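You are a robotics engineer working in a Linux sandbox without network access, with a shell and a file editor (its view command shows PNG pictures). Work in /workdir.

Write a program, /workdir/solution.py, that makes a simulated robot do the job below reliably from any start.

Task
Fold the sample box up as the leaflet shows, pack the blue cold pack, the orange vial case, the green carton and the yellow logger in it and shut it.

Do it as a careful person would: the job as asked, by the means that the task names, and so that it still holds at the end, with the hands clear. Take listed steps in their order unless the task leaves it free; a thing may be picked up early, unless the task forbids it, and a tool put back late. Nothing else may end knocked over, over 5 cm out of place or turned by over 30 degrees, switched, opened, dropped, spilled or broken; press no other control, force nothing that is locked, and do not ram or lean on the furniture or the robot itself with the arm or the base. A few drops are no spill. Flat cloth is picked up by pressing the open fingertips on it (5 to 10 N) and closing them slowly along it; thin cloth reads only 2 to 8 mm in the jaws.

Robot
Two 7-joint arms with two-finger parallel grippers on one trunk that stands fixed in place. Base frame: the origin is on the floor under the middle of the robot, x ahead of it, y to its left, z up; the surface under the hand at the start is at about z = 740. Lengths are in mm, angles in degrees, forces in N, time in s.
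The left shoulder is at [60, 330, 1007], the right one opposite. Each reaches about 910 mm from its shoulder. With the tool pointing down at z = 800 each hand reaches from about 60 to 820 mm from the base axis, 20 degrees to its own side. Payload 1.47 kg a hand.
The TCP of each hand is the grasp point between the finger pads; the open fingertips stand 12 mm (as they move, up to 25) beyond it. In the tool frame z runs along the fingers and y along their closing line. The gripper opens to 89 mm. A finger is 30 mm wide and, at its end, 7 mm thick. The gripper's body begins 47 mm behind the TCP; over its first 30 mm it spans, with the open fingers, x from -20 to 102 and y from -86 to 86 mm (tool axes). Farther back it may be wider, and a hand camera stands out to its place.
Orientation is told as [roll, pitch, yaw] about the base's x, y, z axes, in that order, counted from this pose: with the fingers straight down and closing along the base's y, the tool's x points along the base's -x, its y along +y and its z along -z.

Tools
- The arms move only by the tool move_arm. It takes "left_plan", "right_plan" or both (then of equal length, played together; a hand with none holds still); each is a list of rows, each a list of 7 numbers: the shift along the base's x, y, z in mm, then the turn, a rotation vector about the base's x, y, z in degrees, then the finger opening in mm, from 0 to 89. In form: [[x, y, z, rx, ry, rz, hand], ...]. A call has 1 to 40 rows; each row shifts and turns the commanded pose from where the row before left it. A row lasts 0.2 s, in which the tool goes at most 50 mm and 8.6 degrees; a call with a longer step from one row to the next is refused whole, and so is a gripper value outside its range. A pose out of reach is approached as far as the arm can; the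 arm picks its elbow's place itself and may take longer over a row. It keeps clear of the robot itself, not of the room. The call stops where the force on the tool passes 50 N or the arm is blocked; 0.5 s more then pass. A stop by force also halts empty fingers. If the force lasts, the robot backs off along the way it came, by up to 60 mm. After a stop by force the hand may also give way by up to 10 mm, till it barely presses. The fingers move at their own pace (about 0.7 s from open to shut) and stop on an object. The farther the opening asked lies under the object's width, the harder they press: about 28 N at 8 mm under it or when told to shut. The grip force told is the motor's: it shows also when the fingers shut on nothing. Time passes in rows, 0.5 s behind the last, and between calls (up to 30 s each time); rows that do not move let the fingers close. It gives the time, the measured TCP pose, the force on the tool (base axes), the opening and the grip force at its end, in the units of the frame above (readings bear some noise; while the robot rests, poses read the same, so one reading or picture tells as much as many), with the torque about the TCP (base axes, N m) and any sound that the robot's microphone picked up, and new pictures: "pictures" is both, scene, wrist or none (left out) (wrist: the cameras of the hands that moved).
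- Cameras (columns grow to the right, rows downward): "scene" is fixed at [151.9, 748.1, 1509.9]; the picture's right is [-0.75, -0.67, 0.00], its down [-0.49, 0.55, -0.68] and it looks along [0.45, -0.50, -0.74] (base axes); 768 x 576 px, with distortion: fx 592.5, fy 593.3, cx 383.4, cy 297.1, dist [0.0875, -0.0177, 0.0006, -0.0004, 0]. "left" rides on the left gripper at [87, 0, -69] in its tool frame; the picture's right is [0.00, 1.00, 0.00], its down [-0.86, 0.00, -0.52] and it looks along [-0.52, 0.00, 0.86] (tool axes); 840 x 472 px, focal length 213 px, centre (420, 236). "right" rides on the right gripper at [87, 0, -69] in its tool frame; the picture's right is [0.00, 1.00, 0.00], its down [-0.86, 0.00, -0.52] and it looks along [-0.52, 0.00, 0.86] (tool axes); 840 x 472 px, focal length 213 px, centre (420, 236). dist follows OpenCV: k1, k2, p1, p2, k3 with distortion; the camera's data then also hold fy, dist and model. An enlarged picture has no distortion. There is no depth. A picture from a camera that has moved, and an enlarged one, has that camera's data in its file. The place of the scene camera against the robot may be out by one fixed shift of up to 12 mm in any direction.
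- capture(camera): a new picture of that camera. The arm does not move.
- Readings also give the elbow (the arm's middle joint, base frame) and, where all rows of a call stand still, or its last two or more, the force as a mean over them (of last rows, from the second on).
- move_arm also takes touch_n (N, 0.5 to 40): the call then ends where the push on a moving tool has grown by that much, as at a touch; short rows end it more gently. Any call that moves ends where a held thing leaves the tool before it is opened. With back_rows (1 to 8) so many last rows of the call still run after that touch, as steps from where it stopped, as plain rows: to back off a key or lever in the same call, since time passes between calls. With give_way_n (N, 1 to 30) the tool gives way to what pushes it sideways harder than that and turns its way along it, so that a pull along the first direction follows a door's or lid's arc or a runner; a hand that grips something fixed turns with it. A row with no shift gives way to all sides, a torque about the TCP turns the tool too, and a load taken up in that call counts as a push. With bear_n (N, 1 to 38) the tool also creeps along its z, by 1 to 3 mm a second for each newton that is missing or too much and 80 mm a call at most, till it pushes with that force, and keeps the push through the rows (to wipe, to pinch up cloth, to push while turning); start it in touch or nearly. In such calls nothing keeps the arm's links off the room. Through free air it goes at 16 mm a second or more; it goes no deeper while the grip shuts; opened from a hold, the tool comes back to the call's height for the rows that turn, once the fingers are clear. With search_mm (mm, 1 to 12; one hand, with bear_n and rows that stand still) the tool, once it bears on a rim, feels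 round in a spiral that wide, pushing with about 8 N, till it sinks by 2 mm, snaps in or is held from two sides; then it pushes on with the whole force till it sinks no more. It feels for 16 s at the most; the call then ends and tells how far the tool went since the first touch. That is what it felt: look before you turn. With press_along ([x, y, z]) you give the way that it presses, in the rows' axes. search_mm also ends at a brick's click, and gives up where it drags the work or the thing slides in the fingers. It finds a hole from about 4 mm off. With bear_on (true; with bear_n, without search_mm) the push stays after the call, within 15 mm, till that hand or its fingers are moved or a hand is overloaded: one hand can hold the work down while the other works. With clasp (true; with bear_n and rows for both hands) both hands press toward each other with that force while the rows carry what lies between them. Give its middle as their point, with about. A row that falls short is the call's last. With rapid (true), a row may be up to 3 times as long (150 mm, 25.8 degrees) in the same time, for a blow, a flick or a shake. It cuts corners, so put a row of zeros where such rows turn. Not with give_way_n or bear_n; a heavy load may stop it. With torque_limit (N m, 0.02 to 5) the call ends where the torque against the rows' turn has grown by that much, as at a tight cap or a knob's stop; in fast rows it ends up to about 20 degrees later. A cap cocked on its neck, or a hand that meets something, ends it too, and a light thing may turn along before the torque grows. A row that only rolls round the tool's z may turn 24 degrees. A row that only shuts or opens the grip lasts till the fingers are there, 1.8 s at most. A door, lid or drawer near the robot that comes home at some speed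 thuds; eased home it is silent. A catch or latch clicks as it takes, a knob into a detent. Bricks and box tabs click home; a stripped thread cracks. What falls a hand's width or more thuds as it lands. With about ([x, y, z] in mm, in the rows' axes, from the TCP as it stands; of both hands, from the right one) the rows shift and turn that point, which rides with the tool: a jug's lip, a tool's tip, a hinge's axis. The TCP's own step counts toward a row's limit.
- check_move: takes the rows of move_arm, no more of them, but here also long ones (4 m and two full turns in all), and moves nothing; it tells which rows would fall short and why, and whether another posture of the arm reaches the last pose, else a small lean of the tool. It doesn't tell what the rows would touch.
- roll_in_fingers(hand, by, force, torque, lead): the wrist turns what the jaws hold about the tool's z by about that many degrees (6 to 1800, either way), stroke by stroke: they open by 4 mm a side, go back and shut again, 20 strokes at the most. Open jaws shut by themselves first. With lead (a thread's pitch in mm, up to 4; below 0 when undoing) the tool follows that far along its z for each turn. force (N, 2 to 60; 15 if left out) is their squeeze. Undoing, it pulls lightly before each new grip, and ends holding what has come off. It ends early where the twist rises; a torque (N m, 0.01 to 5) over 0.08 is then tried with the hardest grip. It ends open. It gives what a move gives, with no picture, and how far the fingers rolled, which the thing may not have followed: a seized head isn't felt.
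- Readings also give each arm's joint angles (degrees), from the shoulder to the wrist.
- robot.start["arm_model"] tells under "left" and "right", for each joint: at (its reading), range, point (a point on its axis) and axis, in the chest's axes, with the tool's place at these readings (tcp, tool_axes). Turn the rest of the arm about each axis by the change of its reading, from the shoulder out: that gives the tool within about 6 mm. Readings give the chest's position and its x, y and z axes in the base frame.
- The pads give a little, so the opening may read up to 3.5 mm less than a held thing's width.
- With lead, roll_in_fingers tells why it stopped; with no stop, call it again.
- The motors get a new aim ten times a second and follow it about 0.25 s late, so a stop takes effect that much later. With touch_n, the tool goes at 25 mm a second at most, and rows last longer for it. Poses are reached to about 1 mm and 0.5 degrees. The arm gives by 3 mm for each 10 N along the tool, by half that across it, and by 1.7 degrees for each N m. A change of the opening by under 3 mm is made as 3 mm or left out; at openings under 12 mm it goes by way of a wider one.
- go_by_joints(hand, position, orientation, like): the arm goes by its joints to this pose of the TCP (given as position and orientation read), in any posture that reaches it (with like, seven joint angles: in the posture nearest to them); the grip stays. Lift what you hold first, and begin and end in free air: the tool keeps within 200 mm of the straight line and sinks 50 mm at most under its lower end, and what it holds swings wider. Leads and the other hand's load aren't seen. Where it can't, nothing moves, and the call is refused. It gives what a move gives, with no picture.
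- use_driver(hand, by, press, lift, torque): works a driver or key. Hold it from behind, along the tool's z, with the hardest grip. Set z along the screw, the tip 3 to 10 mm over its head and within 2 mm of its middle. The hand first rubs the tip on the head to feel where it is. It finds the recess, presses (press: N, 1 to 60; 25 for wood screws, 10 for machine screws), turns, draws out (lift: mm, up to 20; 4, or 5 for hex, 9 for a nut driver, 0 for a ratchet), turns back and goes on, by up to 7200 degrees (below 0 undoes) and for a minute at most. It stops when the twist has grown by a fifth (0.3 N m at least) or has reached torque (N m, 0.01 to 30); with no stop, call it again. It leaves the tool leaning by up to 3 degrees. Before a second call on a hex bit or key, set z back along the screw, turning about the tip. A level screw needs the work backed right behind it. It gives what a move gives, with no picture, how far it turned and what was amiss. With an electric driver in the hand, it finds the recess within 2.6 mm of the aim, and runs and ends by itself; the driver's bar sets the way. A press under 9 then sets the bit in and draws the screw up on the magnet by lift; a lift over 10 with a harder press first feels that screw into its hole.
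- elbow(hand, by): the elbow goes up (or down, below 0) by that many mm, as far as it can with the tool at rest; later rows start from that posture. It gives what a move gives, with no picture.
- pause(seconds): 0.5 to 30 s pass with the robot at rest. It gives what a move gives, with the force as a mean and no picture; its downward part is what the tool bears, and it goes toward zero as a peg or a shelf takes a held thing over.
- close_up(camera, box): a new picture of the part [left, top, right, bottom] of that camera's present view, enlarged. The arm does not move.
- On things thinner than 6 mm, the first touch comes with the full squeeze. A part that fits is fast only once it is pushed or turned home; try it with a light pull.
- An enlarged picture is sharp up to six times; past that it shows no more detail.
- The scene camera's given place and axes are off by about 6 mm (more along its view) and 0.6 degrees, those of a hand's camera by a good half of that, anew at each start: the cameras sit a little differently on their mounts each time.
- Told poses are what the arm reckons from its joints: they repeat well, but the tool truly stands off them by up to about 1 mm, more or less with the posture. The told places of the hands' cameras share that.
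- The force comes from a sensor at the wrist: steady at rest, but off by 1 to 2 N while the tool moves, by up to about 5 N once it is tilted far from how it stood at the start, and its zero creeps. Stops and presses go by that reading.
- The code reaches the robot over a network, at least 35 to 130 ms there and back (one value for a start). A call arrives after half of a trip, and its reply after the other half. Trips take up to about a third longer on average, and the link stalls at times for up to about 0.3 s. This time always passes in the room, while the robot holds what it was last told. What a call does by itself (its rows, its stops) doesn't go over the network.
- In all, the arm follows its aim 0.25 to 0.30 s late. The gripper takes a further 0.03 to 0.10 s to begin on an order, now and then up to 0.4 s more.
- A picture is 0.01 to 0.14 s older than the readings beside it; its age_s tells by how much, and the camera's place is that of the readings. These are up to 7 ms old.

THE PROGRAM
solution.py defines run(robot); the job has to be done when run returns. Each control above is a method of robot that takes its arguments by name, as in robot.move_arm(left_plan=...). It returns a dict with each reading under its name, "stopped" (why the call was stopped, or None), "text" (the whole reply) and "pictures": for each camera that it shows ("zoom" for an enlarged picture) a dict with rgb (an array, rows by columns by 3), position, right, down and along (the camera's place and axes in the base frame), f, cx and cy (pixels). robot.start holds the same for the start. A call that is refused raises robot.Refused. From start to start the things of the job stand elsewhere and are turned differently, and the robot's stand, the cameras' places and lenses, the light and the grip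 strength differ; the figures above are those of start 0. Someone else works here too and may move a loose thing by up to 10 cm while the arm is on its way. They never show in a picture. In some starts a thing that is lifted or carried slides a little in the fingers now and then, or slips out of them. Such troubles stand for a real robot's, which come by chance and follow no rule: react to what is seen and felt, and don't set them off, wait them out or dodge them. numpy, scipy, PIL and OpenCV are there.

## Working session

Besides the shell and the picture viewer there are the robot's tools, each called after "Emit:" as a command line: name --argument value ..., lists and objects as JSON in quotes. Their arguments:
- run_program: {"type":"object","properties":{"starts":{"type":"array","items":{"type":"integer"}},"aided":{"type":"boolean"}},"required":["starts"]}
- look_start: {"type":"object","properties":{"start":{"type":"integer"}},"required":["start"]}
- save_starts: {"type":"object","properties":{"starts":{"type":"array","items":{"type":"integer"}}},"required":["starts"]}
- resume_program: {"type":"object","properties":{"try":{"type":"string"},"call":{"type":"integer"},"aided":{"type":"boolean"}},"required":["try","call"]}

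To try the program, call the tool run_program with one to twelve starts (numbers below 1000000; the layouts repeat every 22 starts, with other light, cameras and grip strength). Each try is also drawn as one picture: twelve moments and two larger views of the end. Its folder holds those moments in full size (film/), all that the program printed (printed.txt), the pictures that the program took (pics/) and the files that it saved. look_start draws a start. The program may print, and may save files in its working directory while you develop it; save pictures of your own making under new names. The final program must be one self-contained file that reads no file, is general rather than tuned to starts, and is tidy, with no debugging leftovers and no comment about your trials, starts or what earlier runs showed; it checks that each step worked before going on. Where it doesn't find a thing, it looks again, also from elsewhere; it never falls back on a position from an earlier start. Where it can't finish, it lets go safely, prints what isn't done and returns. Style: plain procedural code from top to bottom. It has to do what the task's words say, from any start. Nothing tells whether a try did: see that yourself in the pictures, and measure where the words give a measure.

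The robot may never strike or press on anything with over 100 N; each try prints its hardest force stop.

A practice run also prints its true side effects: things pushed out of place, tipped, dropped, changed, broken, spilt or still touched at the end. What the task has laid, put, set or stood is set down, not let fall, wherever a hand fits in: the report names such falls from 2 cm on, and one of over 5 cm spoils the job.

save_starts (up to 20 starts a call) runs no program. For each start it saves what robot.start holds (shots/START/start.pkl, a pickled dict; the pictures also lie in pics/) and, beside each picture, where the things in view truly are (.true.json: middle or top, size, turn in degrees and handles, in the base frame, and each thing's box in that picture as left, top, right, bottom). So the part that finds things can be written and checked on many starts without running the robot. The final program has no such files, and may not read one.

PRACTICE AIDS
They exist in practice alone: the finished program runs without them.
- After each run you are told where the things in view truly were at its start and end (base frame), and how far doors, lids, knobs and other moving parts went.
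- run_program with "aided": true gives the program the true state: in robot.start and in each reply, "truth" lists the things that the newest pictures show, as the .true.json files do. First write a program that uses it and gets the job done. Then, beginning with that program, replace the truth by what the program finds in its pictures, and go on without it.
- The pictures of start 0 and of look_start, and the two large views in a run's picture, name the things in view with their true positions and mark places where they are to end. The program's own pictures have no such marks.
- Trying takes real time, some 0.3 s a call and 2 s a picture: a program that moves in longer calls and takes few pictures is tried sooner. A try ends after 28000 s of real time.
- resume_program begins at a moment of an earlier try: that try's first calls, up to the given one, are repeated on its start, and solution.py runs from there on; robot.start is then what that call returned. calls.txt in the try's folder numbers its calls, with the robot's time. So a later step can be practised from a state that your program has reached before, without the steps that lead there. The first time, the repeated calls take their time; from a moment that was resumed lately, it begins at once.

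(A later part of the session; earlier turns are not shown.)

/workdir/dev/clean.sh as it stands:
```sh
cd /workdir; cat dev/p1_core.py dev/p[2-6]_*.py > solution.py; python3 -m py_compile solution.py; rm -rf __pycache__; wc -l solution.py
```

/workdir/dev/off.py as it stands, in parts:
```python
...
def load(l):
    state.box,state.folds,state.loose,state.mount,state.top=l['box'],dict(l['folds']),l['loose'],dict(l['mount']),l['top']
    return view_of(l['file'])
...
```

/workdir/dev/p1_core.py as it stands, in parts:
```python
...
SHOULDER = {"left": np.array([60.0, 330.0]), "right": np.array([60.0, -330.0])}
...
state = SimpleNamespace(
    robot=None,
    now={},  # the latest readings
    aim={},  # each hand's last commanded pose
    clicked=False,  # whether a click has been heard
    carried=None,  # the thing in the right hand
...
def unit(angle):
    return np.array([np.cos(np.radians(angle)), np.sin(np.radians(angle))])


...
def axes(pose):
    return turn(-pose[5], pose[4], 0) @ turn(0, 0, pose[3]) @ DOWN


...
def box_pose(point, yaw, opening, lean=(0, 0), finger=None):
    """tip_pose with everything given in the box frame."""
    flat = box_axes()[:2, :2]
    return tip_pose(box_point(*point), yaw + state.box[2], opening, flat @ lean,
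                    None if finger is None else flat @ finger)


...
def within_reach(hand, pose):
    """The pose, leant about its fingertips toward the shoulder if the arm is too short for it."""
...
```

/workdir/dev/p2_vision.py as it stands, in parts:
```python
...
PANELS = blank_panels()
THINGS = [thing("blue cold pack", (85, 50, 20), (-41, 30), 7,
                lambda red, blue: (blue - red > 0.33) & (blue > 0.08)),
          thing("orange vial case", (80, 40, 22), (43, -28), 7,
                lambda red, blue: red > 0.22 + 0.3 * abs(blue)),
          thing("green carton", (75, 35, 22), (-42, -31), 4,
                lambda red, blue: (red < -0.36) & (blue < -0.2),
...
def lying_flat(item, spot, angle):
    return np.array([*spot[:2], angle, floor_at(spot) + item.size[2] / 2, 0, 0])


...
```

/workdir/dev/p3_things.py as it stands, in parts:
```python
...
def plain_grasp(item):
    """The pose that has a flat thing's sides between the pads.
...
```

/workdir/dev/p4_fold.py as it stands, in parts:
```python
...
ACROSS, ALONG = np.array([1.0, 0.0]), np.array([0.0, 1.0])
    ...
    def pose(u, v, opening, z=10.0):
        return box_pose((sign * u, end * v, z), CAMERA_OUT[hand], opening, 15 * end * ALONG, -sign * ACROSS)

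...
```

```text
truly, parts that move: sample box left back ear turns from 90 (shut) to 0 (open) degrees: 0 at the start, -65.9 to 160.2 on the way, 89.5 at the end; sample box left side turns from 90 (shut) to 0 (open) degrees: 0 at the start, 0 to 157 on the way, 90.2 at the end; sample box back wall turns from 90 (shut) to 0 (open) degrees: -0 at the start, -0.4 to 90.5 on the way, 87.7 at the end; sample box left lid wing turns from 90 (shut) to 0 (open) degrees: 0 at the start, 0 to 167.2 on the way, 99.4 at the end; sample box lid turns from 90 (shut) to 0 (open) degrees: 0 at the start, -0.3 to 93.6 on the way, 93.6 at the end; sample box left front ear turns from 90 (shut) to 0 (open) degrees: -0 at the start, -65.9 to 159.4 on the way, 89.6 at the end; sample box front wall turns from 90 (shut) to 0 (open) degrees: -0 at the start, -0 to 90.6 on the way, 89.5 at the end; sample box right back ear turns from 90 (shut) to 0 (open) degrees: 0 at the start, -63.1 to 158.9 on the way, 89.5 at the end
The box is folded, packed and shut.

start 226: the program ran to its end; ended at 352 s after 183 calls; force stops 0; side effects: none; picture: runs/100_start226/film.png
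truly, at the start (base frame, mm): sample box middle [602.0, 100.0, 741.0], turned -9.0 degrees; blue cold pack middle [828.0, -143.0, 750.0], turned 28.0 degrees; sample box inside top [602.0, 102.0, 743.0], turned -9.0 degrees; orange vial case middle [685.0, -290.0, 751.0], turned -59.0 degrees; green carton middle [605.0, -155.0, 751.0], turned -139.0 degrees; yellow logger middle [840.0, -252.0, 749.0], turned 118.0 degrees; sample box inner wall middle [576.0, -66.0, 741.0], turned to -0.0 degrees (shut 90.0, open 0.0); sample box left side middle [475.0, 119.0, 741.0], turned to 0.0 degrees (shut 90.0, open 0.0); sample box wall top middle [581.0, -37.0, 741.0], turned to -0.0 degrees (shut 90.0, open 0.0); sample box left back ear middle [491.0, 226.0, 741.0], turned to 0.0 degrees (shut 90.0, open 0.0); sample box left front ear middle [459.0, 13.0, 741.0], turned to -0.0 degrees (shut 90.0, open 0.0); sample box front wall middle [585.0, -7.0, 741.0], turned to -0.0 degrees (shut 90.0, open 0.0); sample box back wall middle [618.0, 207.0, 741.0], turned to -0.0 degrees (shut 90.0, open 0.0); sample box left lid wing middle [518.0, 330.0, 741.0], turned to 0.0 degrees (shut 90.0, open 0.0); sample box right front ear middle [712.0, -26.0, 741.0], turned to -0.0 degrees (shut 90.0, open 0.0); sample box lid middle [634.0, 309.0, 741.0], turned to 0.0 degrees (shut 90.0, open 0.0)
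truly, at the end (base frame, mm): sample box middle [576.0, 215.0, 742.0], turned 1.0 degrees; blue cold pack middle [576.0, -261.0, 750.0], turned 28.0 degrees; sample box inside top [576.0, 217.0, 743.0], turned 1.0 degrees; orange vial case middle [685.0, -290.0, 751.0], turned -59.0 degrees; green carton middle [605.0, -155.0, 751.0], turned -139.0 degrees; yellow logger middle [725.0, -190.0, 749.0], turned 118.0 degrees; sample box right front ear middle [697.0, 116.0, 768.0], turned to -37.4 degrees (shut 90.0, open 0.0); sample box right back ear middle [646.0, 296.0, 768.0], turned to 88.2 degrees (shut 90.0, open 0.0); sample box left back ear middle [501.0, 292.0, 769.0], turned to 91.0 degrees (shut 90.0, open 0.0); sample box right side middle [677.0, 217.0, 768.0], turned to 90.2 degrees (shut 90.0, open 0.0); sample box back wall middle [574.0, 324.0, 742.0], turned to -0.0 degrees (shut 90.0, open 0.0); sample box left side middle [473.0, 213.0, 768.0], turned to 88.0 degrees (shut 90.0, open 0.0); sample box lid middle [572.0, 427.0, 741.0], turned to 0.0 degrees (shut 90.0, open 0.0); sample box front wall middle [578.0, 107.0, 742.0], turned to 0.2 degrees (shut 90.0, open 0.0); leaflet middle [967.0, 143.0, 873.0], turned -83.0 degrees; sample box wall top middle [578.0, 77.0, 742.0], turned to 0.0 degrees (shut 90.0, open 0.0)
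truly, parts that move: sample box inner wall turns from 90 (shut) to 0 (open) degrees: -0 at the start, -0 to -0 on the way, 0 at the end; sample box left side turns from 90 (shut) to 0 (open) degrees: 0 at the start, 0 to 156 on the way, 88 at the end; sample box wall top turns from 90 (shut) to 0 (open) degrees: -0 at the start, -0 to -0 on the way, 0 at the end; sample box left back ear turns from 90 (shut) to 0 (open) degrees: 0 at the start, -62.8 to 158.5 on the way, 91 at the end; sample box left front ear turns from 90 (shut) to 0 (open) degrees: -0 at the start, -62.9 to 0.1 on the way, -34.4 at the end; sample box front wall turns from 90 (shut) to 0 (open) degrees: -0 at the start, -0.1 to 0.2 on the way, 0.2 at the end; sample box back wall turns from 90 (shut) to 0 (open) degrees: -0 at the start, -0 to 0.3 on the way, -0 at the end; sample box left lid wing turns from 90 (shut) to 0 (open) degrees: 0 at the start, 0 to 0 on the way, 0 at the end
Stopped: the right arm was stopped on its way. Not done: fold the front ears in; raise the front wall; lock the inner wall; fold the lid's near wing; fold the lid's far wing; fold the lid's flap; raise the back wall; pack the things; shut the lid.

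start 227: the program ran to its end; ended at 741 s after 377 calls; force stops 0; side effects: none; picture: runs/100_start227/film.png
truly, at the start (base frame, mm): sample box middle [563.0, 126.0, 741.0], turned 142.0 degrees; blue cold pack middle [679.0, -302.0, 750.0], turned 102.0 degrees; sample box inside top [562.0, 124.0, 743.0], turned 142.0 degrees; orange vial case middle [547.0, -218.0, 751.0], turned 65.0 degrees; green carton middle [697.0, -182.0, 751.0], turned -150.0 degrees; yellow logger middle [490.0, -370.0, 749.0], turned 8.0 degrees; sample box back wall middle [497.0, 40.0, 741.0], turned to -0.0 degrees (shut 90.0, open 0.0); sample box right back ear middle [396.0, 119.0, 741.0], turned to 0.0 degrees (shut 90.0, open 0.0); sample box lid middle [434.0, -41.0, 741.0], turned to -0.0 degrees (shut 90.0, open 0.0); sample box right lid wing middle [339.0, 28.0, 741.0], turned to 0.0 degrees (shut 90.0, open 0.0); sample box right side middle [461.0, 204.0, 741.0], turned to 0.0 degrees (shut 90.0, open 0.0); sample box left back ear middle [598.0, -38.0, 741.0], turned to 0.0 degrees (shut 90.0, open 0.0); sample box left lid wing middle [524.0, -116.0, 741.0], turned to 0.0 degrees (shut 90.0, open 0.0); sample box lid flap middle [373.0, -119.0, 741.0], turned to 0.0 degrees (shut 90.0, open 0.0); sample box left side middle [664.0, 47.0, 741.0], turned to 0.0 degrees (shut 90.0, open 0.0); sample box front wall middle [629.0, 211.0, 741.0], turned to -0.0 degrees (shut 90.0, open 0.0)
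truly, at the end (base frame, mm): sample box middle [523.0, 103.0, 741.0], turned 0.0 degrees; blue cold pack middle [485.0, 134.0, 753.0], turned 179.0 degrees; sample box inside top [523.0, 104.0, 743.0], turned 0.0 degrees; orange vial case middle [565.0, 77.0, 754.0], turned 0.0 degrees; green carton middle [482.0, 74.0, 754.0], turned 180.0 degrees; sample box wall top middle [523.0, 24.0, 794.0], turned to 92.5 degrees (shut 90.0, open 0.0); sample box front wall middle [523.0, 21.0, 768.0], turned to 89.5 degrees (shut 90.0, open 0.0); sample box inner wall middle [523.0, 28.0, 768.0], turned to 86.7 degrees (shut 90.0, open 0.0); sample box lid flap middle [523.0, 32.0, 770.0], turned to 86.6 degrees (shut 90.0, open 0.0); sample box right front ear middle [595.0, 24.0, 768.0], turned to 89.6 degrees (shut 90.0, open 0.0); sample box lid middle [524.0, 110.0, 793.0], turned to 93.2 degrees (shut 90.0, open 0.0); sample box left lid wing middle [430.0, 107.0, 773.0], turned to 99.3 degrees (shut 90.0, open 0.0); sample box left side middle [422.0, 103.0, 768.0], turned to 89.9 degrees (shut 90.0, open 0.0); sample box right lid wing middle [619.0, 106.0, 773.0], turned to 95.2 degrees (shut 90.0, open 0.0); sample box right side middle [625.0, 102.0, 768.0], turned to 90.3 degrees (shut 90.0, open 0.0); sample box left back ear middle [452.0, 182.0, 768.0], turned to 89.5 degrees (shut 90.0, open 0.0)
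truly, parts that move: sample box back wall turns from 90 (shut) to 0 (open) degrees: -0 at the start, -0.4 to 90.5 on the way, 87.7 at the end; sample box right back ear turns from 90 (shut) to 0 (open) degrees: 0 at the start, -70.6 to 157.4 on the way, 89.5 at the end; sample box lid turns from 90 (shut) to 0 (open) degrees: -0 at the start, -0.4 to 93.2 on the way, 93.2 at the end; sample box right lid wing turns from 90 (shut) to 0 (open) degrees: 0 at the start, 0 to 165.6 on the way, 95.2 at the end; sample box right side turns from 90 (shut) to 0 (open) degrees: 0 at the start, 0 to 158.5 on the way, 90.3 at the end; sample box left back ear turns from 90 (shut) to 0 (open) degrees: 0 at the start, -53.6 to 157.7 on the way, 89.5 at the end; sample box left lid wing turns from 90 (shut) to 0 (open) degrees: 0 at the start, 0 to 166.9 on the way, 99.3 at the end; sample box lid flap turns from 90 (shut) to 0 (open) degrees: 0 at the start, 0 to 106 on the way, 86.6 at the end
The box is folded, packed and shut.

start 228: the program ran to its end; ended at 710 s after 346 calls; force stops 0; side effects: none; picture: runs/100_start228/film.png
truly, at the start (base frame, mm): sample box middle [478.0, 212.0, 741.0], turned 36.0 degrees; blue cold pack middle [482.0, -88.0, 750.0], turned 39.0 degrees; sample box inside top [477.0, 214.0, 743.0], turned 36.0 degrees; orange vial case middle [522.0, -257.0, 751.0], turned -25.0 degrees; green carton middle [400.0, -224.0, 751.0], turned 0.0 degrees; yellow logger middle [579.0, -121.0, 749.0], turned -95.0 degrees; sample box back wall middle [415.0, 300.0, 741.0], turned to -0.0 degrees (shut 90.0, open 0.0); sample box right side middle [582.0, 288.0, 741.0], turned to 0.0 degrees (shut 90.0, open 0.0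); sample box front wall middle [542.0, 125.0, 741.0], turned to -0.0 degrees (shut 90.0, open 0.0); sample box left side middle [375.0, 137.0, 741.0], turned to 0.0 degrees (shut 90.0, open 0.0); sample box right back ear middle [519.0, 375.0, 741.0], turned to 0.0 degrees (shut 90.0, open 0.0); sample box left back ear middle [311.0, 224.0, 741.0], turned to 0.0 degrees (shut 90.0, open 0.0); sample box wall top middle [560.0, 101.0, 741.0], turned to -0.0 degrees (shut 90.0, open 0.0); sample box right front ear middle [645.0, 201.0, 741.0], turned to -0.0 degrees (shut 90.0, open 0.0); sample box lid middle [354.0, 383.0, 741.0], turned to -0.0 degrees (shut 90.0, open 0.0); sample box left front ear middle [438.0, 50.0, 741.0], turned to -0.0 degrees (shut 90.0, open 0.0)
truly, at the end (base frame, mm): sample box middle [524.0, 101.0, 741.0], turned 1.0 degrees; sample box inside top [524.0, 102.0, 743.0], turned 1.0 degrees; orange vial case middle [565.0, 76.0, 754.0], turned 1.0 degrees; green carton middle [483.0, 70.0, 754.0], turned 1.0 degrees; sample box wall top middle [525.0, 22.0, 794.0], turned to 92.5 degrees (shut 90.0, open 0.0); sample box front wall middle [525.0, 19.0, 768.0], turned to 89.5 degrees (shut 90.0, open 0.0); sample box inner wall middle [525.0, 26.0, 768.0], turned to 86.7 degrees (shut 90.0, open 0.0); sample box lid flap middle [525.0, 30.0, 771.0], turned to 86.8 degrees (shut 90.0, open 0.0); sample box right front ear middle [597.0, 23.0, 768.0], turned to 89.6 degrees (shut 90.0, open 0.0); sample box lid middle [524.0, 108.0, 794.0], turned to 93.0 degrees (shut 90.0, open 0.0); sample box left lid wing middle [430.0, 103.0, 773.0], turned to 98.7 degrees (shut 90.0, open 0.0); sample box left side middle [423.0, 99.0, 768.0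], turned to 90.1 degrees (shut 90.0, open 0.0); sample box right lid wing middle [619.0, 106.0, 773.0], turned to 96.3 degrees (shut 90.0, open 0.0); sample box right side middle [626.0, 102.0, 768.0], turned to 90.1 degrees (shut 90.0, open 0.0); sample box left back ear middle [451.0, 178.0, 768.0], turned to 89.5 degrees (shut 90.0, open 0.0); sample box back wall middle [523.0, 183.0, 768.0], turned to 87.7 degrees (shut 90.0, open 0.0)
truly, parts that move: sample box back wall turns from 90 (shut) to 0 (open) degrees: -0 at the start, -0.6 to 90.5 on the way, 87.7 at the end; sample box right side turns from 90 (shut) to 0 (open) degrees: 0 at the start, 0 to 155 on the way, 90.1 at the end; sample box front wall turns from 90 (shut) to 0 (open) degrees: -0 at the start, -0 to 90.6 on the way, 89.5 at the end; sample box left side turns from 90 (shut) to 0 (open) degrees: 0 at the start, 0 to 156.5 on the way, 90.1 at the end; sample box right back ear turns from 90 (shut) to 0 (open) degrees: 0 at the start, -58.6 to 158.2 on the way, 89.5 at the end; sample box left back ear turns from 90 (shut) to 0 (open) degrees: 0 at the start, -64.3 to 158.5 on the way, 89.5 at the end; sample box wall top turns from 90 (shut) to 0 (open) degrees: -0 at the start, -0 to 98.3 on the way, 92.5 at the end; sample box right front ear turns from 90 (shut) to 0 (open) degrees: -0 at the start, -58.7 to 157.9 on the way, 89.6 at the end
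The box is folded, packed and shut.

start 229: the program ran to its end; ended at 793 s after 395 calls; force stops 0; side effects: none; picture: runs/100_start229/film.png
truly, at the start (base frame, mm): sample box middle [533.0, 197.0, 741.0], turned 3.0 degrees; blue cold pack middle [535.0, -140.0, 750.0], turned 177.0 degrees; sample box inside top [533.0, 199.0, 743.0], turned 3.0 degrees; orange vial case middle [677.0, -252.0, 751.0], turned -3.0 degrees; green carton middle [734.0, -71.0, 751.0], turned 94.0 degrees; yellow logger middle [482.0, -61.0, 749.0], turned -122.0 degrees; sample box left side middle [405.0, 190.0, 741.0], turned to 0.0 degrees (shut 90.0, open 0.0); sample box left front ear middle [411.0, 83.0, 741.0], turned to -0.0 degrees (shut 90.0, open 0.0); sample box left back ear middle [399.0, 297.0, 741.0], turned to 0.0 degrees (shut 90.0, open 0.0); sample box front wall middle [539.0, 89.0, 741.0], turned to -0.0 degrees (shut 90.0, open 0.0); sample box back wall middle [527.0, 305.0, 741.0], turned to -0.0 degrees (shut 90.0, open 0.0); sample box wall top middle [541.0, 59.0, 741.0], turned to -0.0 degrees (shut 90.0, open 0.0); sample box inner wall middle [542.0, 30.0, 741.0], turned to -0.0 degrees (shut 90.0, open 0.0); sample box left lid wing middle [404.0, 405.0, 741.0], turned to 0.0 degrees (shut 90.0, open 0.0); sample box right side middle [661.0, 204.0, 741.0], turned to 0.0 degrees (shut 90.0, open 0.0); sample box lid middle [521.0, 408.0, 741.0], turned to 0.0 degrees (shut 90.0, open 0.0)
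truly, at the end (base frame, mm): sample box middle [519.0, 104.0, 741.0], turned 1.0 degrees; sample box inside top [519.0, 105.0, 743.0], turned 1.0 degrees; orange vial case middle [562.0, 78.0, 754.0], turned 2.0 degrees; green carton middle [476.0, 72.0, 754.0], turned 2.0 degrees; sample box wall top middle [520.0, 25.0, 794.0], turned to 92.6 degrees (shut 90.0, open 0.0); sample box front wall middle [520.0, 22.0, 768.0], turned to 89.5 degrees (shut 90.0, open 0.0); sample box inner wall middle [520.0, 29.0, 768.0], turned to 86.6 degrees (shut 90.0, open 0.0); sample box lid flap middle [520.0, 33.0, 769.0], turned to 86.1 degrees (shut 90.0, open 0.0); sample box right front ear middle [592.0, 27.0, 768.0], turned to 89.6 degrees (shut 90.0, open 0.0); sample box lid middle [518.0, 111.0, 793.0], turned to 93.7 degrees (shut 90.0, open 0.0); sample box left lid wing middle [425.0, 106.0, 772.0], turned to 99.8 degrees (shut 90.0, open 0.0); sample box left side middle [417.0, 101.0, 768.0], turned to 90.1 degrees (shut 90.0, open 0.0); sample box right lid wing middle [613.0, 110.0, 772.0], turned to 95.9 degrees (shut 90.0, open 0.0); sample box right side middle [620.0, 106.0, 768.0], turned to 90.3 degrees (shut 90.0, open 0.0); sample box left back ear middle [445.0, 180.0, 768.0], turned to 89.5 degrees (shut 90.0, open 0.0); sample box back wall middle [517.0, 186.0, 768.0], turned to 87.7 degrees (shut 90.0, open 0.0)
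truly, parts that move: sample box left side turns from 90 (shut) to 0 (open) degrees: 0 at the start, 0 to 157.8 on the way, 90.1 at the end; sample box left front ear turns from 90 (shut) to 0 (open) degrees: -0 at the start, -68.3 to 158.8 on the way, 89.6 at the end; sample box left back ear turns from 90 (shut) to 0 (open) degrees: 0 at the start, -68.3 to 158.9 on the way, 89.5 at the end; sample box front wall turns from 90 (shut) to 0 (open) degrees: -0 at the start, -0.1 to 90.6 on the way, 89.5 at the end; sample box back wall turns from 90 (shut) to 0 (open) degrees: -0 at the start, -0.4 to 90.5 on the way, 87.7 at the end; sample box wall top turns from 90 (shut) to 0 (open) degrees: -0 at the start, -0 to 98.4 on the way, 92.6 at the end; sample box inner wall turns from 90 (shut) to 0 (open) degrees: -0 at the start, -0 to 109.4 on the way, 86.6 at the end; sample box left lid wing turns from 90 (shut) to 0 (open) degrees: 0 at the start, 0 to 167.7 on the way, 99.8 at the end
The box is folded, packed and shut.

start 230: the program ran to its end; ended at 805 s after 402 calls; force stops 0; side effects: none; picture: runs/100_start230/film.png
truly, at the start (base frame, mm): sample box middle [598.0, 76.0, 741.0], turned -5.0 degrees; blue cold pack middle [768.0, -186.0, 750.0], turned 35.0 degrees; sample box inside top [598.0, 77.0, 743.0], turned -5.0 degrees; orange vial case middle [507.0, -241.0, 751.0], turned 26.0 degrees; green carton middle [631.0, -201.0, 751.0], turned 147.0 degrees; yellow logger middle [538.0, -358.0, 749.0], turned -131.0 degrees; sample box left front ear middle [462.0, -21.0, 741.0], turned to -0.0 degrees (shut 90.0, open 0.0); sample box left side middle [471.0, 86.0, 741.0], turned to 0.0 degrees (shut 90.0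, open 0.0); sample box inner wall middle [585.0, -91.0, 741.0], turned to -0.0 degrees (shut 90.0, open 0.0); sample box left back ear middle [479.0, 193.0, 741.0], turned to 0.0 degrees (shut 90.0, open 0.0); sample box wall top middle [587.0, -62.0, 741.0], turned to -0.0 degrees (shut 90.0, open 0.0); sample box front wall middle [589.0, -32.0, 741.0], turned to -0.0 degrees (shut 90.0, open 0.0); sample box back wall middle [607.0, 183.0, 741.0], turned to -0.0 degrees (shut 90.0, open 0.0); sample box left lid wing middle [499.0, 299.0, 741.0], turned to 0.0 degrees (shut 90.0, open 0.0); sample box right front ear middle [717.0, -42.0, 741.0], turned to -0.0 degrees (shut 90.0, open 0.0)
truly, at the end (base frame, mm): sample box middle [522.0, 100.0, 741.0], turned 0.0 degrees; blue cold pack middle [481.0, 131.0, 753.0], turned 0.0 degrees; sample box inside top [522.0, 102.0, 743.0], turned 0.0 degrees; green carton middle [479.0, 70.0, 754.0], turned -180.0 degrees; sample box wall top middle [523.0, 22.0, 794.0], turned to 93.0 degrees (shut 90.0, open 0.0); sample box front wall middle [523.0, 18.0, 768.0], turned to 89.5 degrees (shut 90.0, open 0.0); sample box inner wall middle [523.0, 25.0, 768.0], turned to 86.3 degrees (shut 90.0, open 0.0); sample box lid flap middle [523.0, 30.0, 771.0], turned to 86.8 degrees (shut 90.0, open 0.0); sample box lid middle [522.0, 107.0, 794.0], turned to 92.9 degrees (shut 90.0, open 0.0); sample box left lid wing middle [428.0, 103.0, 773.0], turned to 99.1 degrees (shut 90.0, open 0.0); sample box left side middle [421.0, 99.0, 768.0], turned to 90.0 degrees (shut 90.0, open 0.0); sample box right lid wing middle [617.0, 105.0, 773.0], turned to 96.0 degrees (shut 90.0, open 0.0); sample box right side middle [623.0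, 101.0, 768.0], turned to 91.1 degrees (shut 90.0, open 0.0); sample box left back ear middle [450.0, 178.0, 768.0], turned to 89.5 degrees (shut 90.0, open 0.0); sample box back wall middle [522.0, 183.0, 768.0], turned to 87.7 degrees (shut 90.0, open 0.0); sample box right back ear middle [593.0, 179.0, 767.0], turned to 89.5 degrees (shut 90.0, open 0.0)
truly, parts that move: sample box left front ear turns from 90 (shut) to 0 (open) degrees: -0 at the start, -63.5 to 159.2 on the way, 89.6 at the end; sample box left side turns from 90 (shut) to 0 (open) degrees: 0 at the start, 0 to 156.3 on the way, 90 at the end; sample box inner wall turns from 90 (shut) to 0 (open) degrees: -0 at the start, -0 to 108.8 on the way, 86.3 at the end; sample box left back ear turns from 90 (shut) to 0 (open) degrees: 0 at the start, -63.4 to 158.5 on the way, 89.5 at the end; sample box wall top turns from 90 (shut) to 0 (open) degrees: -0 at the start, -0 to 98.6 on the way, 93 at the end; sample box front wall turns from 90 (shut) to 0 (open) degrees: -0 at the start, -0.3 to 90.6 on the way, 89.5 at the end; sample box back wall turns from 90 (shut) to 0 (open) degrees: -0 at the start, -0.4 to 90.5 on the way, 87.7 at the end; sample box left lid wing turns from 90 (shut) to 0 (open) degrees: 0 at the start, 0 to 166.6 on the way, 99.1 at the end
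The box is folded, packed and shut.
```

```bash
cd /workdir
cp solution.py dev/clean_100.py; sed -n '95,135p' runs/100_start222/calls.txt | awk '{printf "%s:%s:%s  ", $1,$2,$4} END {print ""}'; ls runs/100_start222/pics | grep png | tail -22 | tr '\n' ' '
```

```text
95:219.7:move_arm  96:221.4:move_arm  97:221.6:capture  98:223.8:move_arm  99:227.0:move_arm  100:228.5:move_arm  101:231.5:move_arm  102:231.6:capture  103:234.3:move_arm  104:236.2:move_arm  105:237.8:move_arm  106:239.0:move_arm  107:240.1:move_arm  108:241.1:move_arm  109:242.7:move_arm  110:244.5:move_arm  111:247.0:move_arm  112:248.8:move_arm  113:249.0:capture  114:251.1:move_arm  115:253.8:move_arm  116:254.0:capture  117:255.4:move_arm  118:258.6:move_arm  119:260.1:move_arm  120:263.1:move_arm  121:263.3:capture  122:265.4:move_arm  123:267.0:move_arm  124:268.6:move_arm  125:269.6:move_arm  126:271.7:move_arm  127:272.9:move_arm  128:274.3:move_arm  129:276.7:move_arm  130:280.0:move_arm  131:282.6:move_arm  132:282.8:capture  133:285.8:move_arm  134:288.4:move_arm  135:288.5:capture  
025_right.png 039_right.png 045_left.png 068_left.png 070_right.png 084_left.png 086_left.png 103_left.png 105_left.png 113_left.png 122_left.png 125_left.png 131_right.png 143_left.png 147_left.png 152_right.png 164_left.png 168_left.png 174_right.png 186_left.png 189_left.png 194_right.png 
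```

View /workdir/runs/100_start222/film.png

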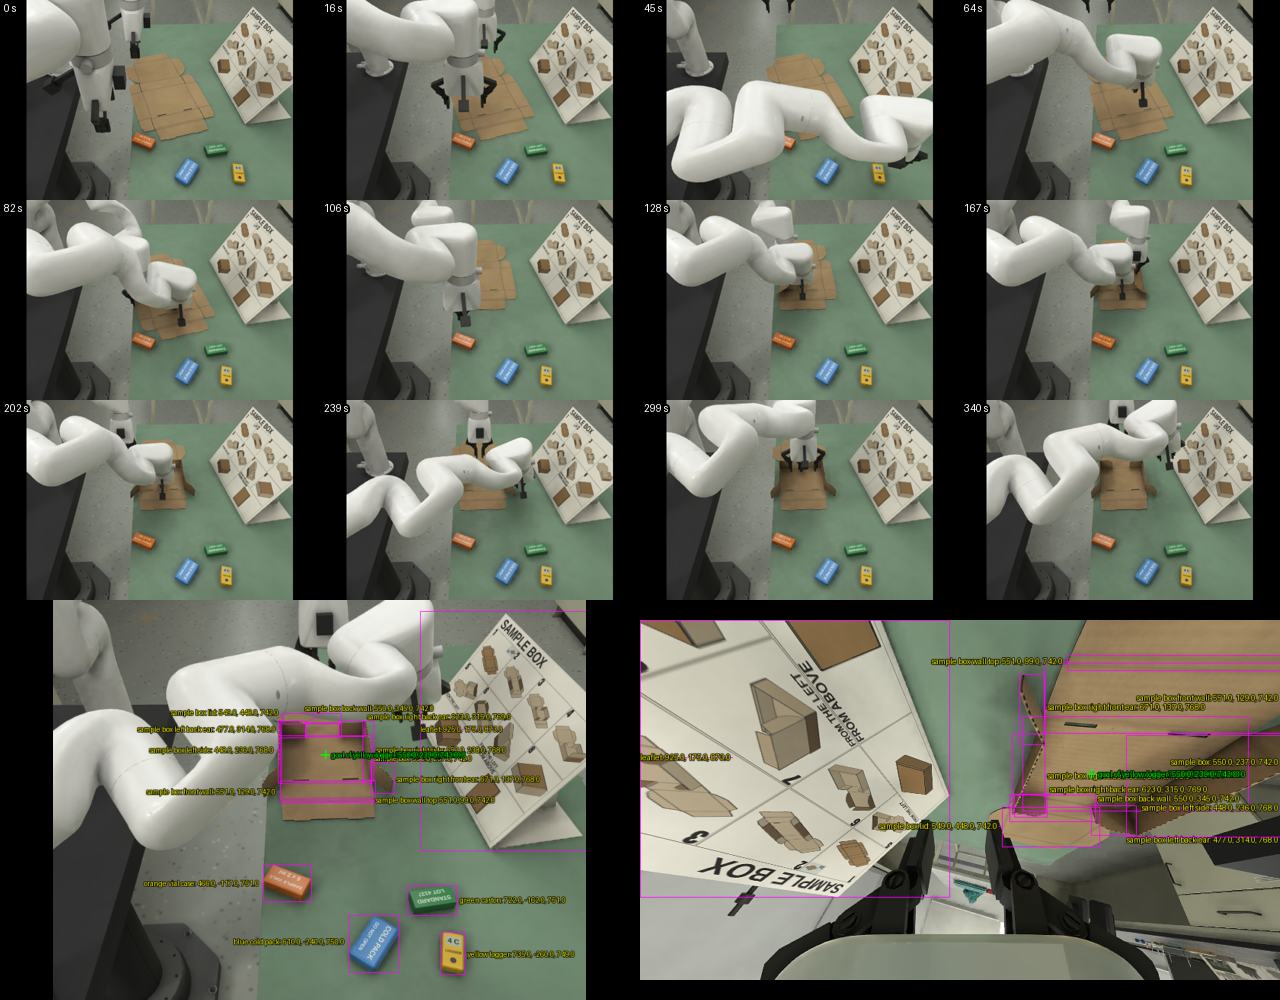

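```bash
cd /workdir && cat > solution.py <<'EOF'
def run(robot):
    print(robot.start['text'])
EOF
```

```text
(no output)
```

Emit:
resume_program --try "100_start222" --call 104

```text
start 222: the program ran to its end; ended at 236 s after 0 calls; force stops 0; side effects: sendout is still touched; picture: runs/101_start222/film.png
truly, at the start (base frame, mm): sample box middle [575.0, 99.0, 741.0], turned 14.0 degrees; blue cold pack middle [610.0, -240.0, 750.0], turned -127.0 degrees; sample box inside top [575.0, 101.0, 743.0], turned 14.0 degrees; orange vial case middle [466.0, -117.0, 751.0], turned 153.0 degrees; green carton middle [722.0, -162.0, 751.0], turned -172.0 degrees; yellow logger middle [777.0, -251.0, 749.0], turned -8.0 degrees; sample box left back ear middle [425.0, 173.0, 741.0], turned to 0.0 degrees (shut 90.0, open 0.0); sample box left side middle [451.0, 69.0, 741.0], turned to 0.0 degrees (shut 90.0, open 0.0); sample box back wall middle [550.0, 204.0, 741.0], turned to -0.0 degrees (shut 90.0, open 0.0); sample box left lid wing middle [410.0, 280.0, 741.0], turned to 0.0 degrees (shut 90.0, open 0.0); sample box left front ear middle [477.0, -36.0, 741.0], turned to -0.0 degrees (shut 90.0, open 0.0); sample box lid middle [525.0, 304.0, 741.0], turned to -0.0 degrees (shut 90.0, open 0.0); sample box front wall middle [601.0, -6.0, 741.0], turned to -0.0 degrees (shut 90.0, open 0.0); sample box wall top middle [609.0, -35.0, 741.0], turned to -0.0 degrees (shut 90.0, open 0.0); sample box inner wall middle [616.0, -63.0, 741.0], turned to -0.0 degrees (shut 90.0, open 0.0); sample box right back ear middle [674.0, 234.0, 741.0], turned to 0.0 degrees (shut 90.0, open 0.0)
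truly, at the end (base frame, mm): sample box middle [546.0, 236.0, 741.0], turned 0.0 degrees; blue cold pack middle [610.0, -240.0, 750.0], turned -127.0 degrees; sample box inside top [546.0, 238.0, 743.0], turned 0.0 degrees; orange vial case middle [466.0, -117.0, 751.0], turned 153.0 degrees; green carton middle [722.0, -162.0, 751.0], turned -172.0 degrees; yellow logger middle [735.0, -260.0, 749.0], turned -15.0 degrees; sample box right front ear middle [667.0, 136.0, 768.0], turned to -38.5 degrees (shut 90.0, open 0.0); sample box back wall middle [545.0, 345.0, 741.0], turned to 0.0 degrees (shut 90.0, open 0.0); sample box left back ear middle [473.0, 314.0, 768.0], turned to 91.1 degrees (shut 90.0, open 0.0); sample box right back ear middle [618.0, 314.0, 769.0], turned to 92.0 degrees (shut 90.0, open 0.0); sample box right side middle [648.0, 237.0, 768.0], turned to 88.8 degrees (shut 90.0, open 0.0); sample box left side middle [444.0, 236.0, 768.0], turned to 89.0 degrees (shut 90.0, open 0.0); sample box lid middle [544.0, 448.0, 742.0], turned to -0.0 degrees (shut 90.0, open 0.0); sample box front wall middle [547.0, 128.0, 742.0], turned to 0.0 degrees (shut 90.0, open 0.0); sample box wall top middle [547.0, 98.0, 742.0], turned to 0.0 degrees (shut 90.0, open 0.0); sample box inner wall middle [547.0, 69.0, 742.0], turned to 0.0 degrees (shut 90.0, open 0.0)
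truly, parts that move: sample box left back ear turns from 90 (shut) to 0 (open) degrees: 0 at the start, -66 to 158.1 on the way, 91.1 at the end; sample box left side turns from 90 (shut) to 0 (open) degrees: 0 at the start, 0 to 157 on the way, 89 at the end; sample box back wall turns from 90 (shut) to 0 (open) degrees: -0 at the start, -0 to -0 on the way, 0 at the end; sample box left lid wing turns from 90 (shut) to 0 (open) degrees: 0 at the start, 0 to 0 on the way, 0 at the end; sample box left front ear turns from 90 (shut) to 0 (open) degrees: -0 at the start, -66 to -0 on the way, -36.5 at the end; sample box lid turns from 90 (shut) to 0 (open) degrees: -0 at the start, -0 to -0 on the way, -0 at the end; sample box front wall turns from 90 (shut) to 0 (open) degrees: -0 at the start, -0 to -0 on the way, 0 at the end; sample box wall top turns from 90 (shut) to 0 (open) degrees: -0 at the start, -0 to -0 on the way, 0 at the end
t: 236.2
left_position: [545.2, 299.3, 769.2]
left_orientation: [0.7, -11.4, -89.6]
left_ft_force: [-9.8, -1.8, 33.1]
left_still pressing with: 31
left_torque: [0.41, 0.23, 0.1]
left_grip_width: 0.0
left_finger_force: 22.5
left_joint angles: [-0.3, 22.0, 0.8, 125.0, 20.3, 33.8, 73.9]
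left_elbow: [218.1, 329.9, 1258.8]
right_position: [708.5, 147.7, 793.1]
right_orientation: [-10.5, -22.1, 92.5]
right_ft_force: [-0.1, 0.3, 0.7]
right_torque: [-0.07, 0.0, -0.01]
right_grip_width: 19.5
right_finger_force: 0.0
right_joint angles: [32.5, 79.1, 3.3, 26.6, 12.4, 54.4, 116.6]
right_elbow: [309.0, -168.1, 1011.0]
right hand out of reach, approached as far as the arm can: row 2 (row 2: the arm is stretched; short by 20.0 mm and 0.0 degrees)
right joints allow a turn about the tool's z of: [60.0, -300.0]
chest position: [-0.7, -0.3, 1007.0]
chest axes: [[1.0, 0.0, 0.0008], [0.0, 1.0, 0.0004], [-0.0008, -0.0004, 1.0]]
```

```bash
cd /workdir && sh dev/clean.sh
```

```text
1497 solution.py
```

```bash
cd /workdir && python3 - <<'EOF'
import pickle, numpy as np
np.set_printoptions(precision=1, suppress=True, linewidth=200)
for s in (0, 5):
    d = pickle.load(open(f'shots/{s}/start.pkl','rb'))
    m = d['arm_model']['right']
    print(type(m), list(m) if isinstance(m, dict) else len(m))
    print(m)
EOF
```

```text
<class 'dict'> ['at', 'range', 'point', 'axis', 'slides', 'tcp', 'tool_axes']
{'at': [55.96, -11.31, -26.35, 113.24, -5.03, 76.97, -148.76], 'range': [[-175.0, 175.0], [-116.0, 118.0], [-175.0, 175.0], [-3.0, 181.0], [-175.0, 175.0], [-95.0, 178.0], [-175.0, 175.0]], 'point': [[60.0, -330.0, 0.0], [60.0, -330.0, 0.0], [27.8, -377.6, 287.3], [73.0, -352.4, 296.5], [376.8, -176.4, 294.5], [376.8, -176.4, 294.5], [441.8, -136.9, 197.5]], 'axis': [[0.0, 0.0, 1.0], [-0.8286, 0.5598, 0.0], [-0.1098, -0.1625, 0.9806], [-0.4989, 0.8623, 0.087], [0.8333, 0.5048, -0.2255], [-0.5178, 0.8555, 0.0017], [-0.0009, 0.0014, -1.0]], 'slides': [False, False, False, False, False, False, False], 'tcp': [441.6, -136.7, 47.7], 'tool_axes': [[-1.0, 0.001, 0.0009], [0.001,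 1.0, 0.0014], [-0.0009, 0.0014, -1.0]]}
<class 'dict'> ['at', 'range', 'point', 'axis', 'slides', 'tcp', 'tool_axes']
{'at': [25.93, -3.62, 4.13, 119.27, 0.26, 64.44, -150.01], 'range': [[-175.0, 175.0], [-116.0, 118.0], [-175.0, 175.0], [-3.0, 181.0], [-175.0, 175.0], [-95.0, 178.0], [-175.0, 175.0]], 'point': [[60.0, -330.0, 0.0], [60.0, -330.0, 0.0], [43.3, -338.1, 292.4], [88.7, -311.8, 295.7], [385.1, -140.7, 217.3], [385.1, -140.7, 217.3], [450.9, -102.9, 120.1]], 'axis': [[0.0, 0.0, 1.0], [-0.4373, 0.8993, 0.0], [-0.0569, -0.0276, 0.998], [-0.5008, 0.8655, -0.0046], [0.7812, 0.4497, -0.433], [-0.4991, 0.8665, -0.0004], [-0.0013, -0.0012, -1.0]], 'slides': [False, False, False, False, False, False, False], 'tcp': [450.7, -103.1, -29.7], 'tool_axes': [[-1.0, 0.0009, 0.0013], [0.0009, 1.0, -0.0012], [-0.0013, -0.0012, -1.0]]}
```

```bash
cd /workdir && cat > tmp/reach.py <<'EOF'
import json, glob, numpy as np
np.set_printoptions(precision=0, suppress=True, linewidth=200)
exec(open('/workdir/dev/clean_100.py').read())
def exact(hand, pose):
    back = -axes(pose)[:, 2]
    arm = pose[:3] + 247 * back - [*SHOULDER[hand], 1007]
    return np.hypot(arm @ back, np.linalg.norm(np.cross(arm, back)) - 76)
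old = stretch
state.box = np.array([540., 230, 0]); state.folds = dict.fromkeys(PANELS, 0.0)
print('far things: old lean/exact -> new lean at limits 632, 640')
import re
for d in sorted(glob.glob('/workdir/runs/0[78]*_start*') + glob.glob('/workdir/runs/100_*')):
    pass
L = {}
for s in range(20):
    T = {}
    for f in glob.glob(f'/workdir/shots/{s}/pics/*.true.json'):
        for t in json.load(open(f))['things']: T[t['name']] = t
    for item in THINGS:
        t = T.get(item.name)
        if t is None: continue
        item.at = lying_flat(item, np.array(t['centre']), t['yaw'] + 90 * (item.name[0] == 'y'))
        stretch, REACH = old, 708
        p = plain_grasp(item)
        if p[4:6].any():
            out = [np.hypot(*p[4:6]), exact('right', p)]
            for lim in (632, 640):
                stretch, REACH = exact, lim
                try: out.append(np.hypot(*plain_grasp(item)[4:6]))
                except Failed: out.append(-1)
            print(s, item.name[0], item.at[:3], np.array(out))
stretch, REACH = old, 708
print('far front ear start pose')
for x, y in ((525, 232), (546, 236), (556, 240), (560, 215), (576, 215), (585, 250)):
    state.box = np.array([x, y, 0.])
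    for ang in (-14, -38, -50):
        cos, sin = unit(np.clip(ang - 35, -110, -40))
        p = box_pose((114.5 - 46 * sin, -(66 + 46 * cos), 10), -270, 20, -15 * ALONG, -ACROSS)
        stretch, REACH = old, 708; a = within_reach('right', p)
        stretch, REACH = exact, 634; b = within_reach('right', p)
        print((x, y), ang, 'old lean', a[4:6], 'exact %.0f' % exact('right', a), 'new lean', b[4:6], 'exact %.0f' % exact('right', b))
EOF
python3 tmp/reach.py
```

```text
far things: old lean/exact -> new lean at limits 632, 640
0 y [711.  16. 158.] [  9. 634.  12.   9.]
2 y [ 777. -251.   82.] [ 12. 628.  12.   6.]
4 b [798. -50. 144.] [ 27. 636.  30.  27.]
6 b [ 828. -143.   28.] [ 18. 641.  21.  21.]
6 y [ 840. -252.  208.] [ 18. 637.  21.  18.]
9 g [734. -71.  94.] [  9. 632.  12.   6.]
10 b [ 768. -186.   35.] [  6. 622.   6.   3.]
11 g [ 783. -328. -160.] [  6. 622.   6.   3.]
13 g [ 784. -194.    6.] [  6. 634.   9.   6.]
14 o [ 777.  -74. -134.] [ 15. 627.  15.  12.]
15 o [ 832. -109.   53.] [ 27. 641.  33.  30.]
16 o [ 776. -221. -175.] [  6. 621.   6.   3.]
16 g [ 776. -100.  -72.] [ 42. 635.  45.  39.]
17 g [747.  14. 145.] [ 24. 630.  24.  21.]
19 y [797. -39.  31.] [ 18. 641.  21.  21.]
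far front ear start pose
(525, 232) -14 old lean [ -3. -17.] exact 646 new lean [ -4. -18.] exact 642
(525, 232) -38 old lean [ -6. -20.] exact 646 new lean [ -8. -21.] exact 639
(525, 232) -50 old lean [ -7. -20.] exact 649 new lean [ -9. -22.] exact 641
(546, 236) -14 old lean [ -6. -20.] exact 649 new lean [ -8. -21.] exact 641
(546, 236) -38 old lean [-10. -22.] exact 650 new lean [-12. -24.] exact 639
(546, 236) -50 old lean [-10. -23.] exact 653 new lean [-14. -25.] exact 639
(556, 240) -14 old lean [ -9. -21.] exact 648 new lean [-11. -23.] exact 640
(556, 240) -38 old lean [-11. -23.] exact 654 new lean [-15. -26.] exact 639
(556, 240) -50 old lean [-12. -24.] exact 657 new lean [-16. -27.] exact 640
(560, 215) -14 old lean [ -7. -20.] exact 646 new lean [ -9. -21.] exact 638
(560, 215) -38 old lean [-10. -22.] exact 651 new lean [-12. -23.] exact 640
(560, 215) -50 old lean [-11. -22.] exact 654 new lean [-14. -25.] exact 639
(576, 215) -14 old lean [-10. -22.] exact 648 new lean [-12. -23.] exact 641
(576, 215) -38 old lean [-12. -23.] exact 654 new lean [-16. -26.] exact 640
(576, 215) -50 old lean [-13. -24.] exact 656 new lean [-17. -27.] exact 640
(585, 250) -14 old lean [-14. -25.] exact 656 new lean [-18. -28.] exact 639
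(585, 250) -38 old lean [-16. -27.] exact 663 new lean [-23. -31.] exact 640
(585, 250) -50 old lean [-18. -28.] exact 663 new lean [-23. -32.] exact 644
```

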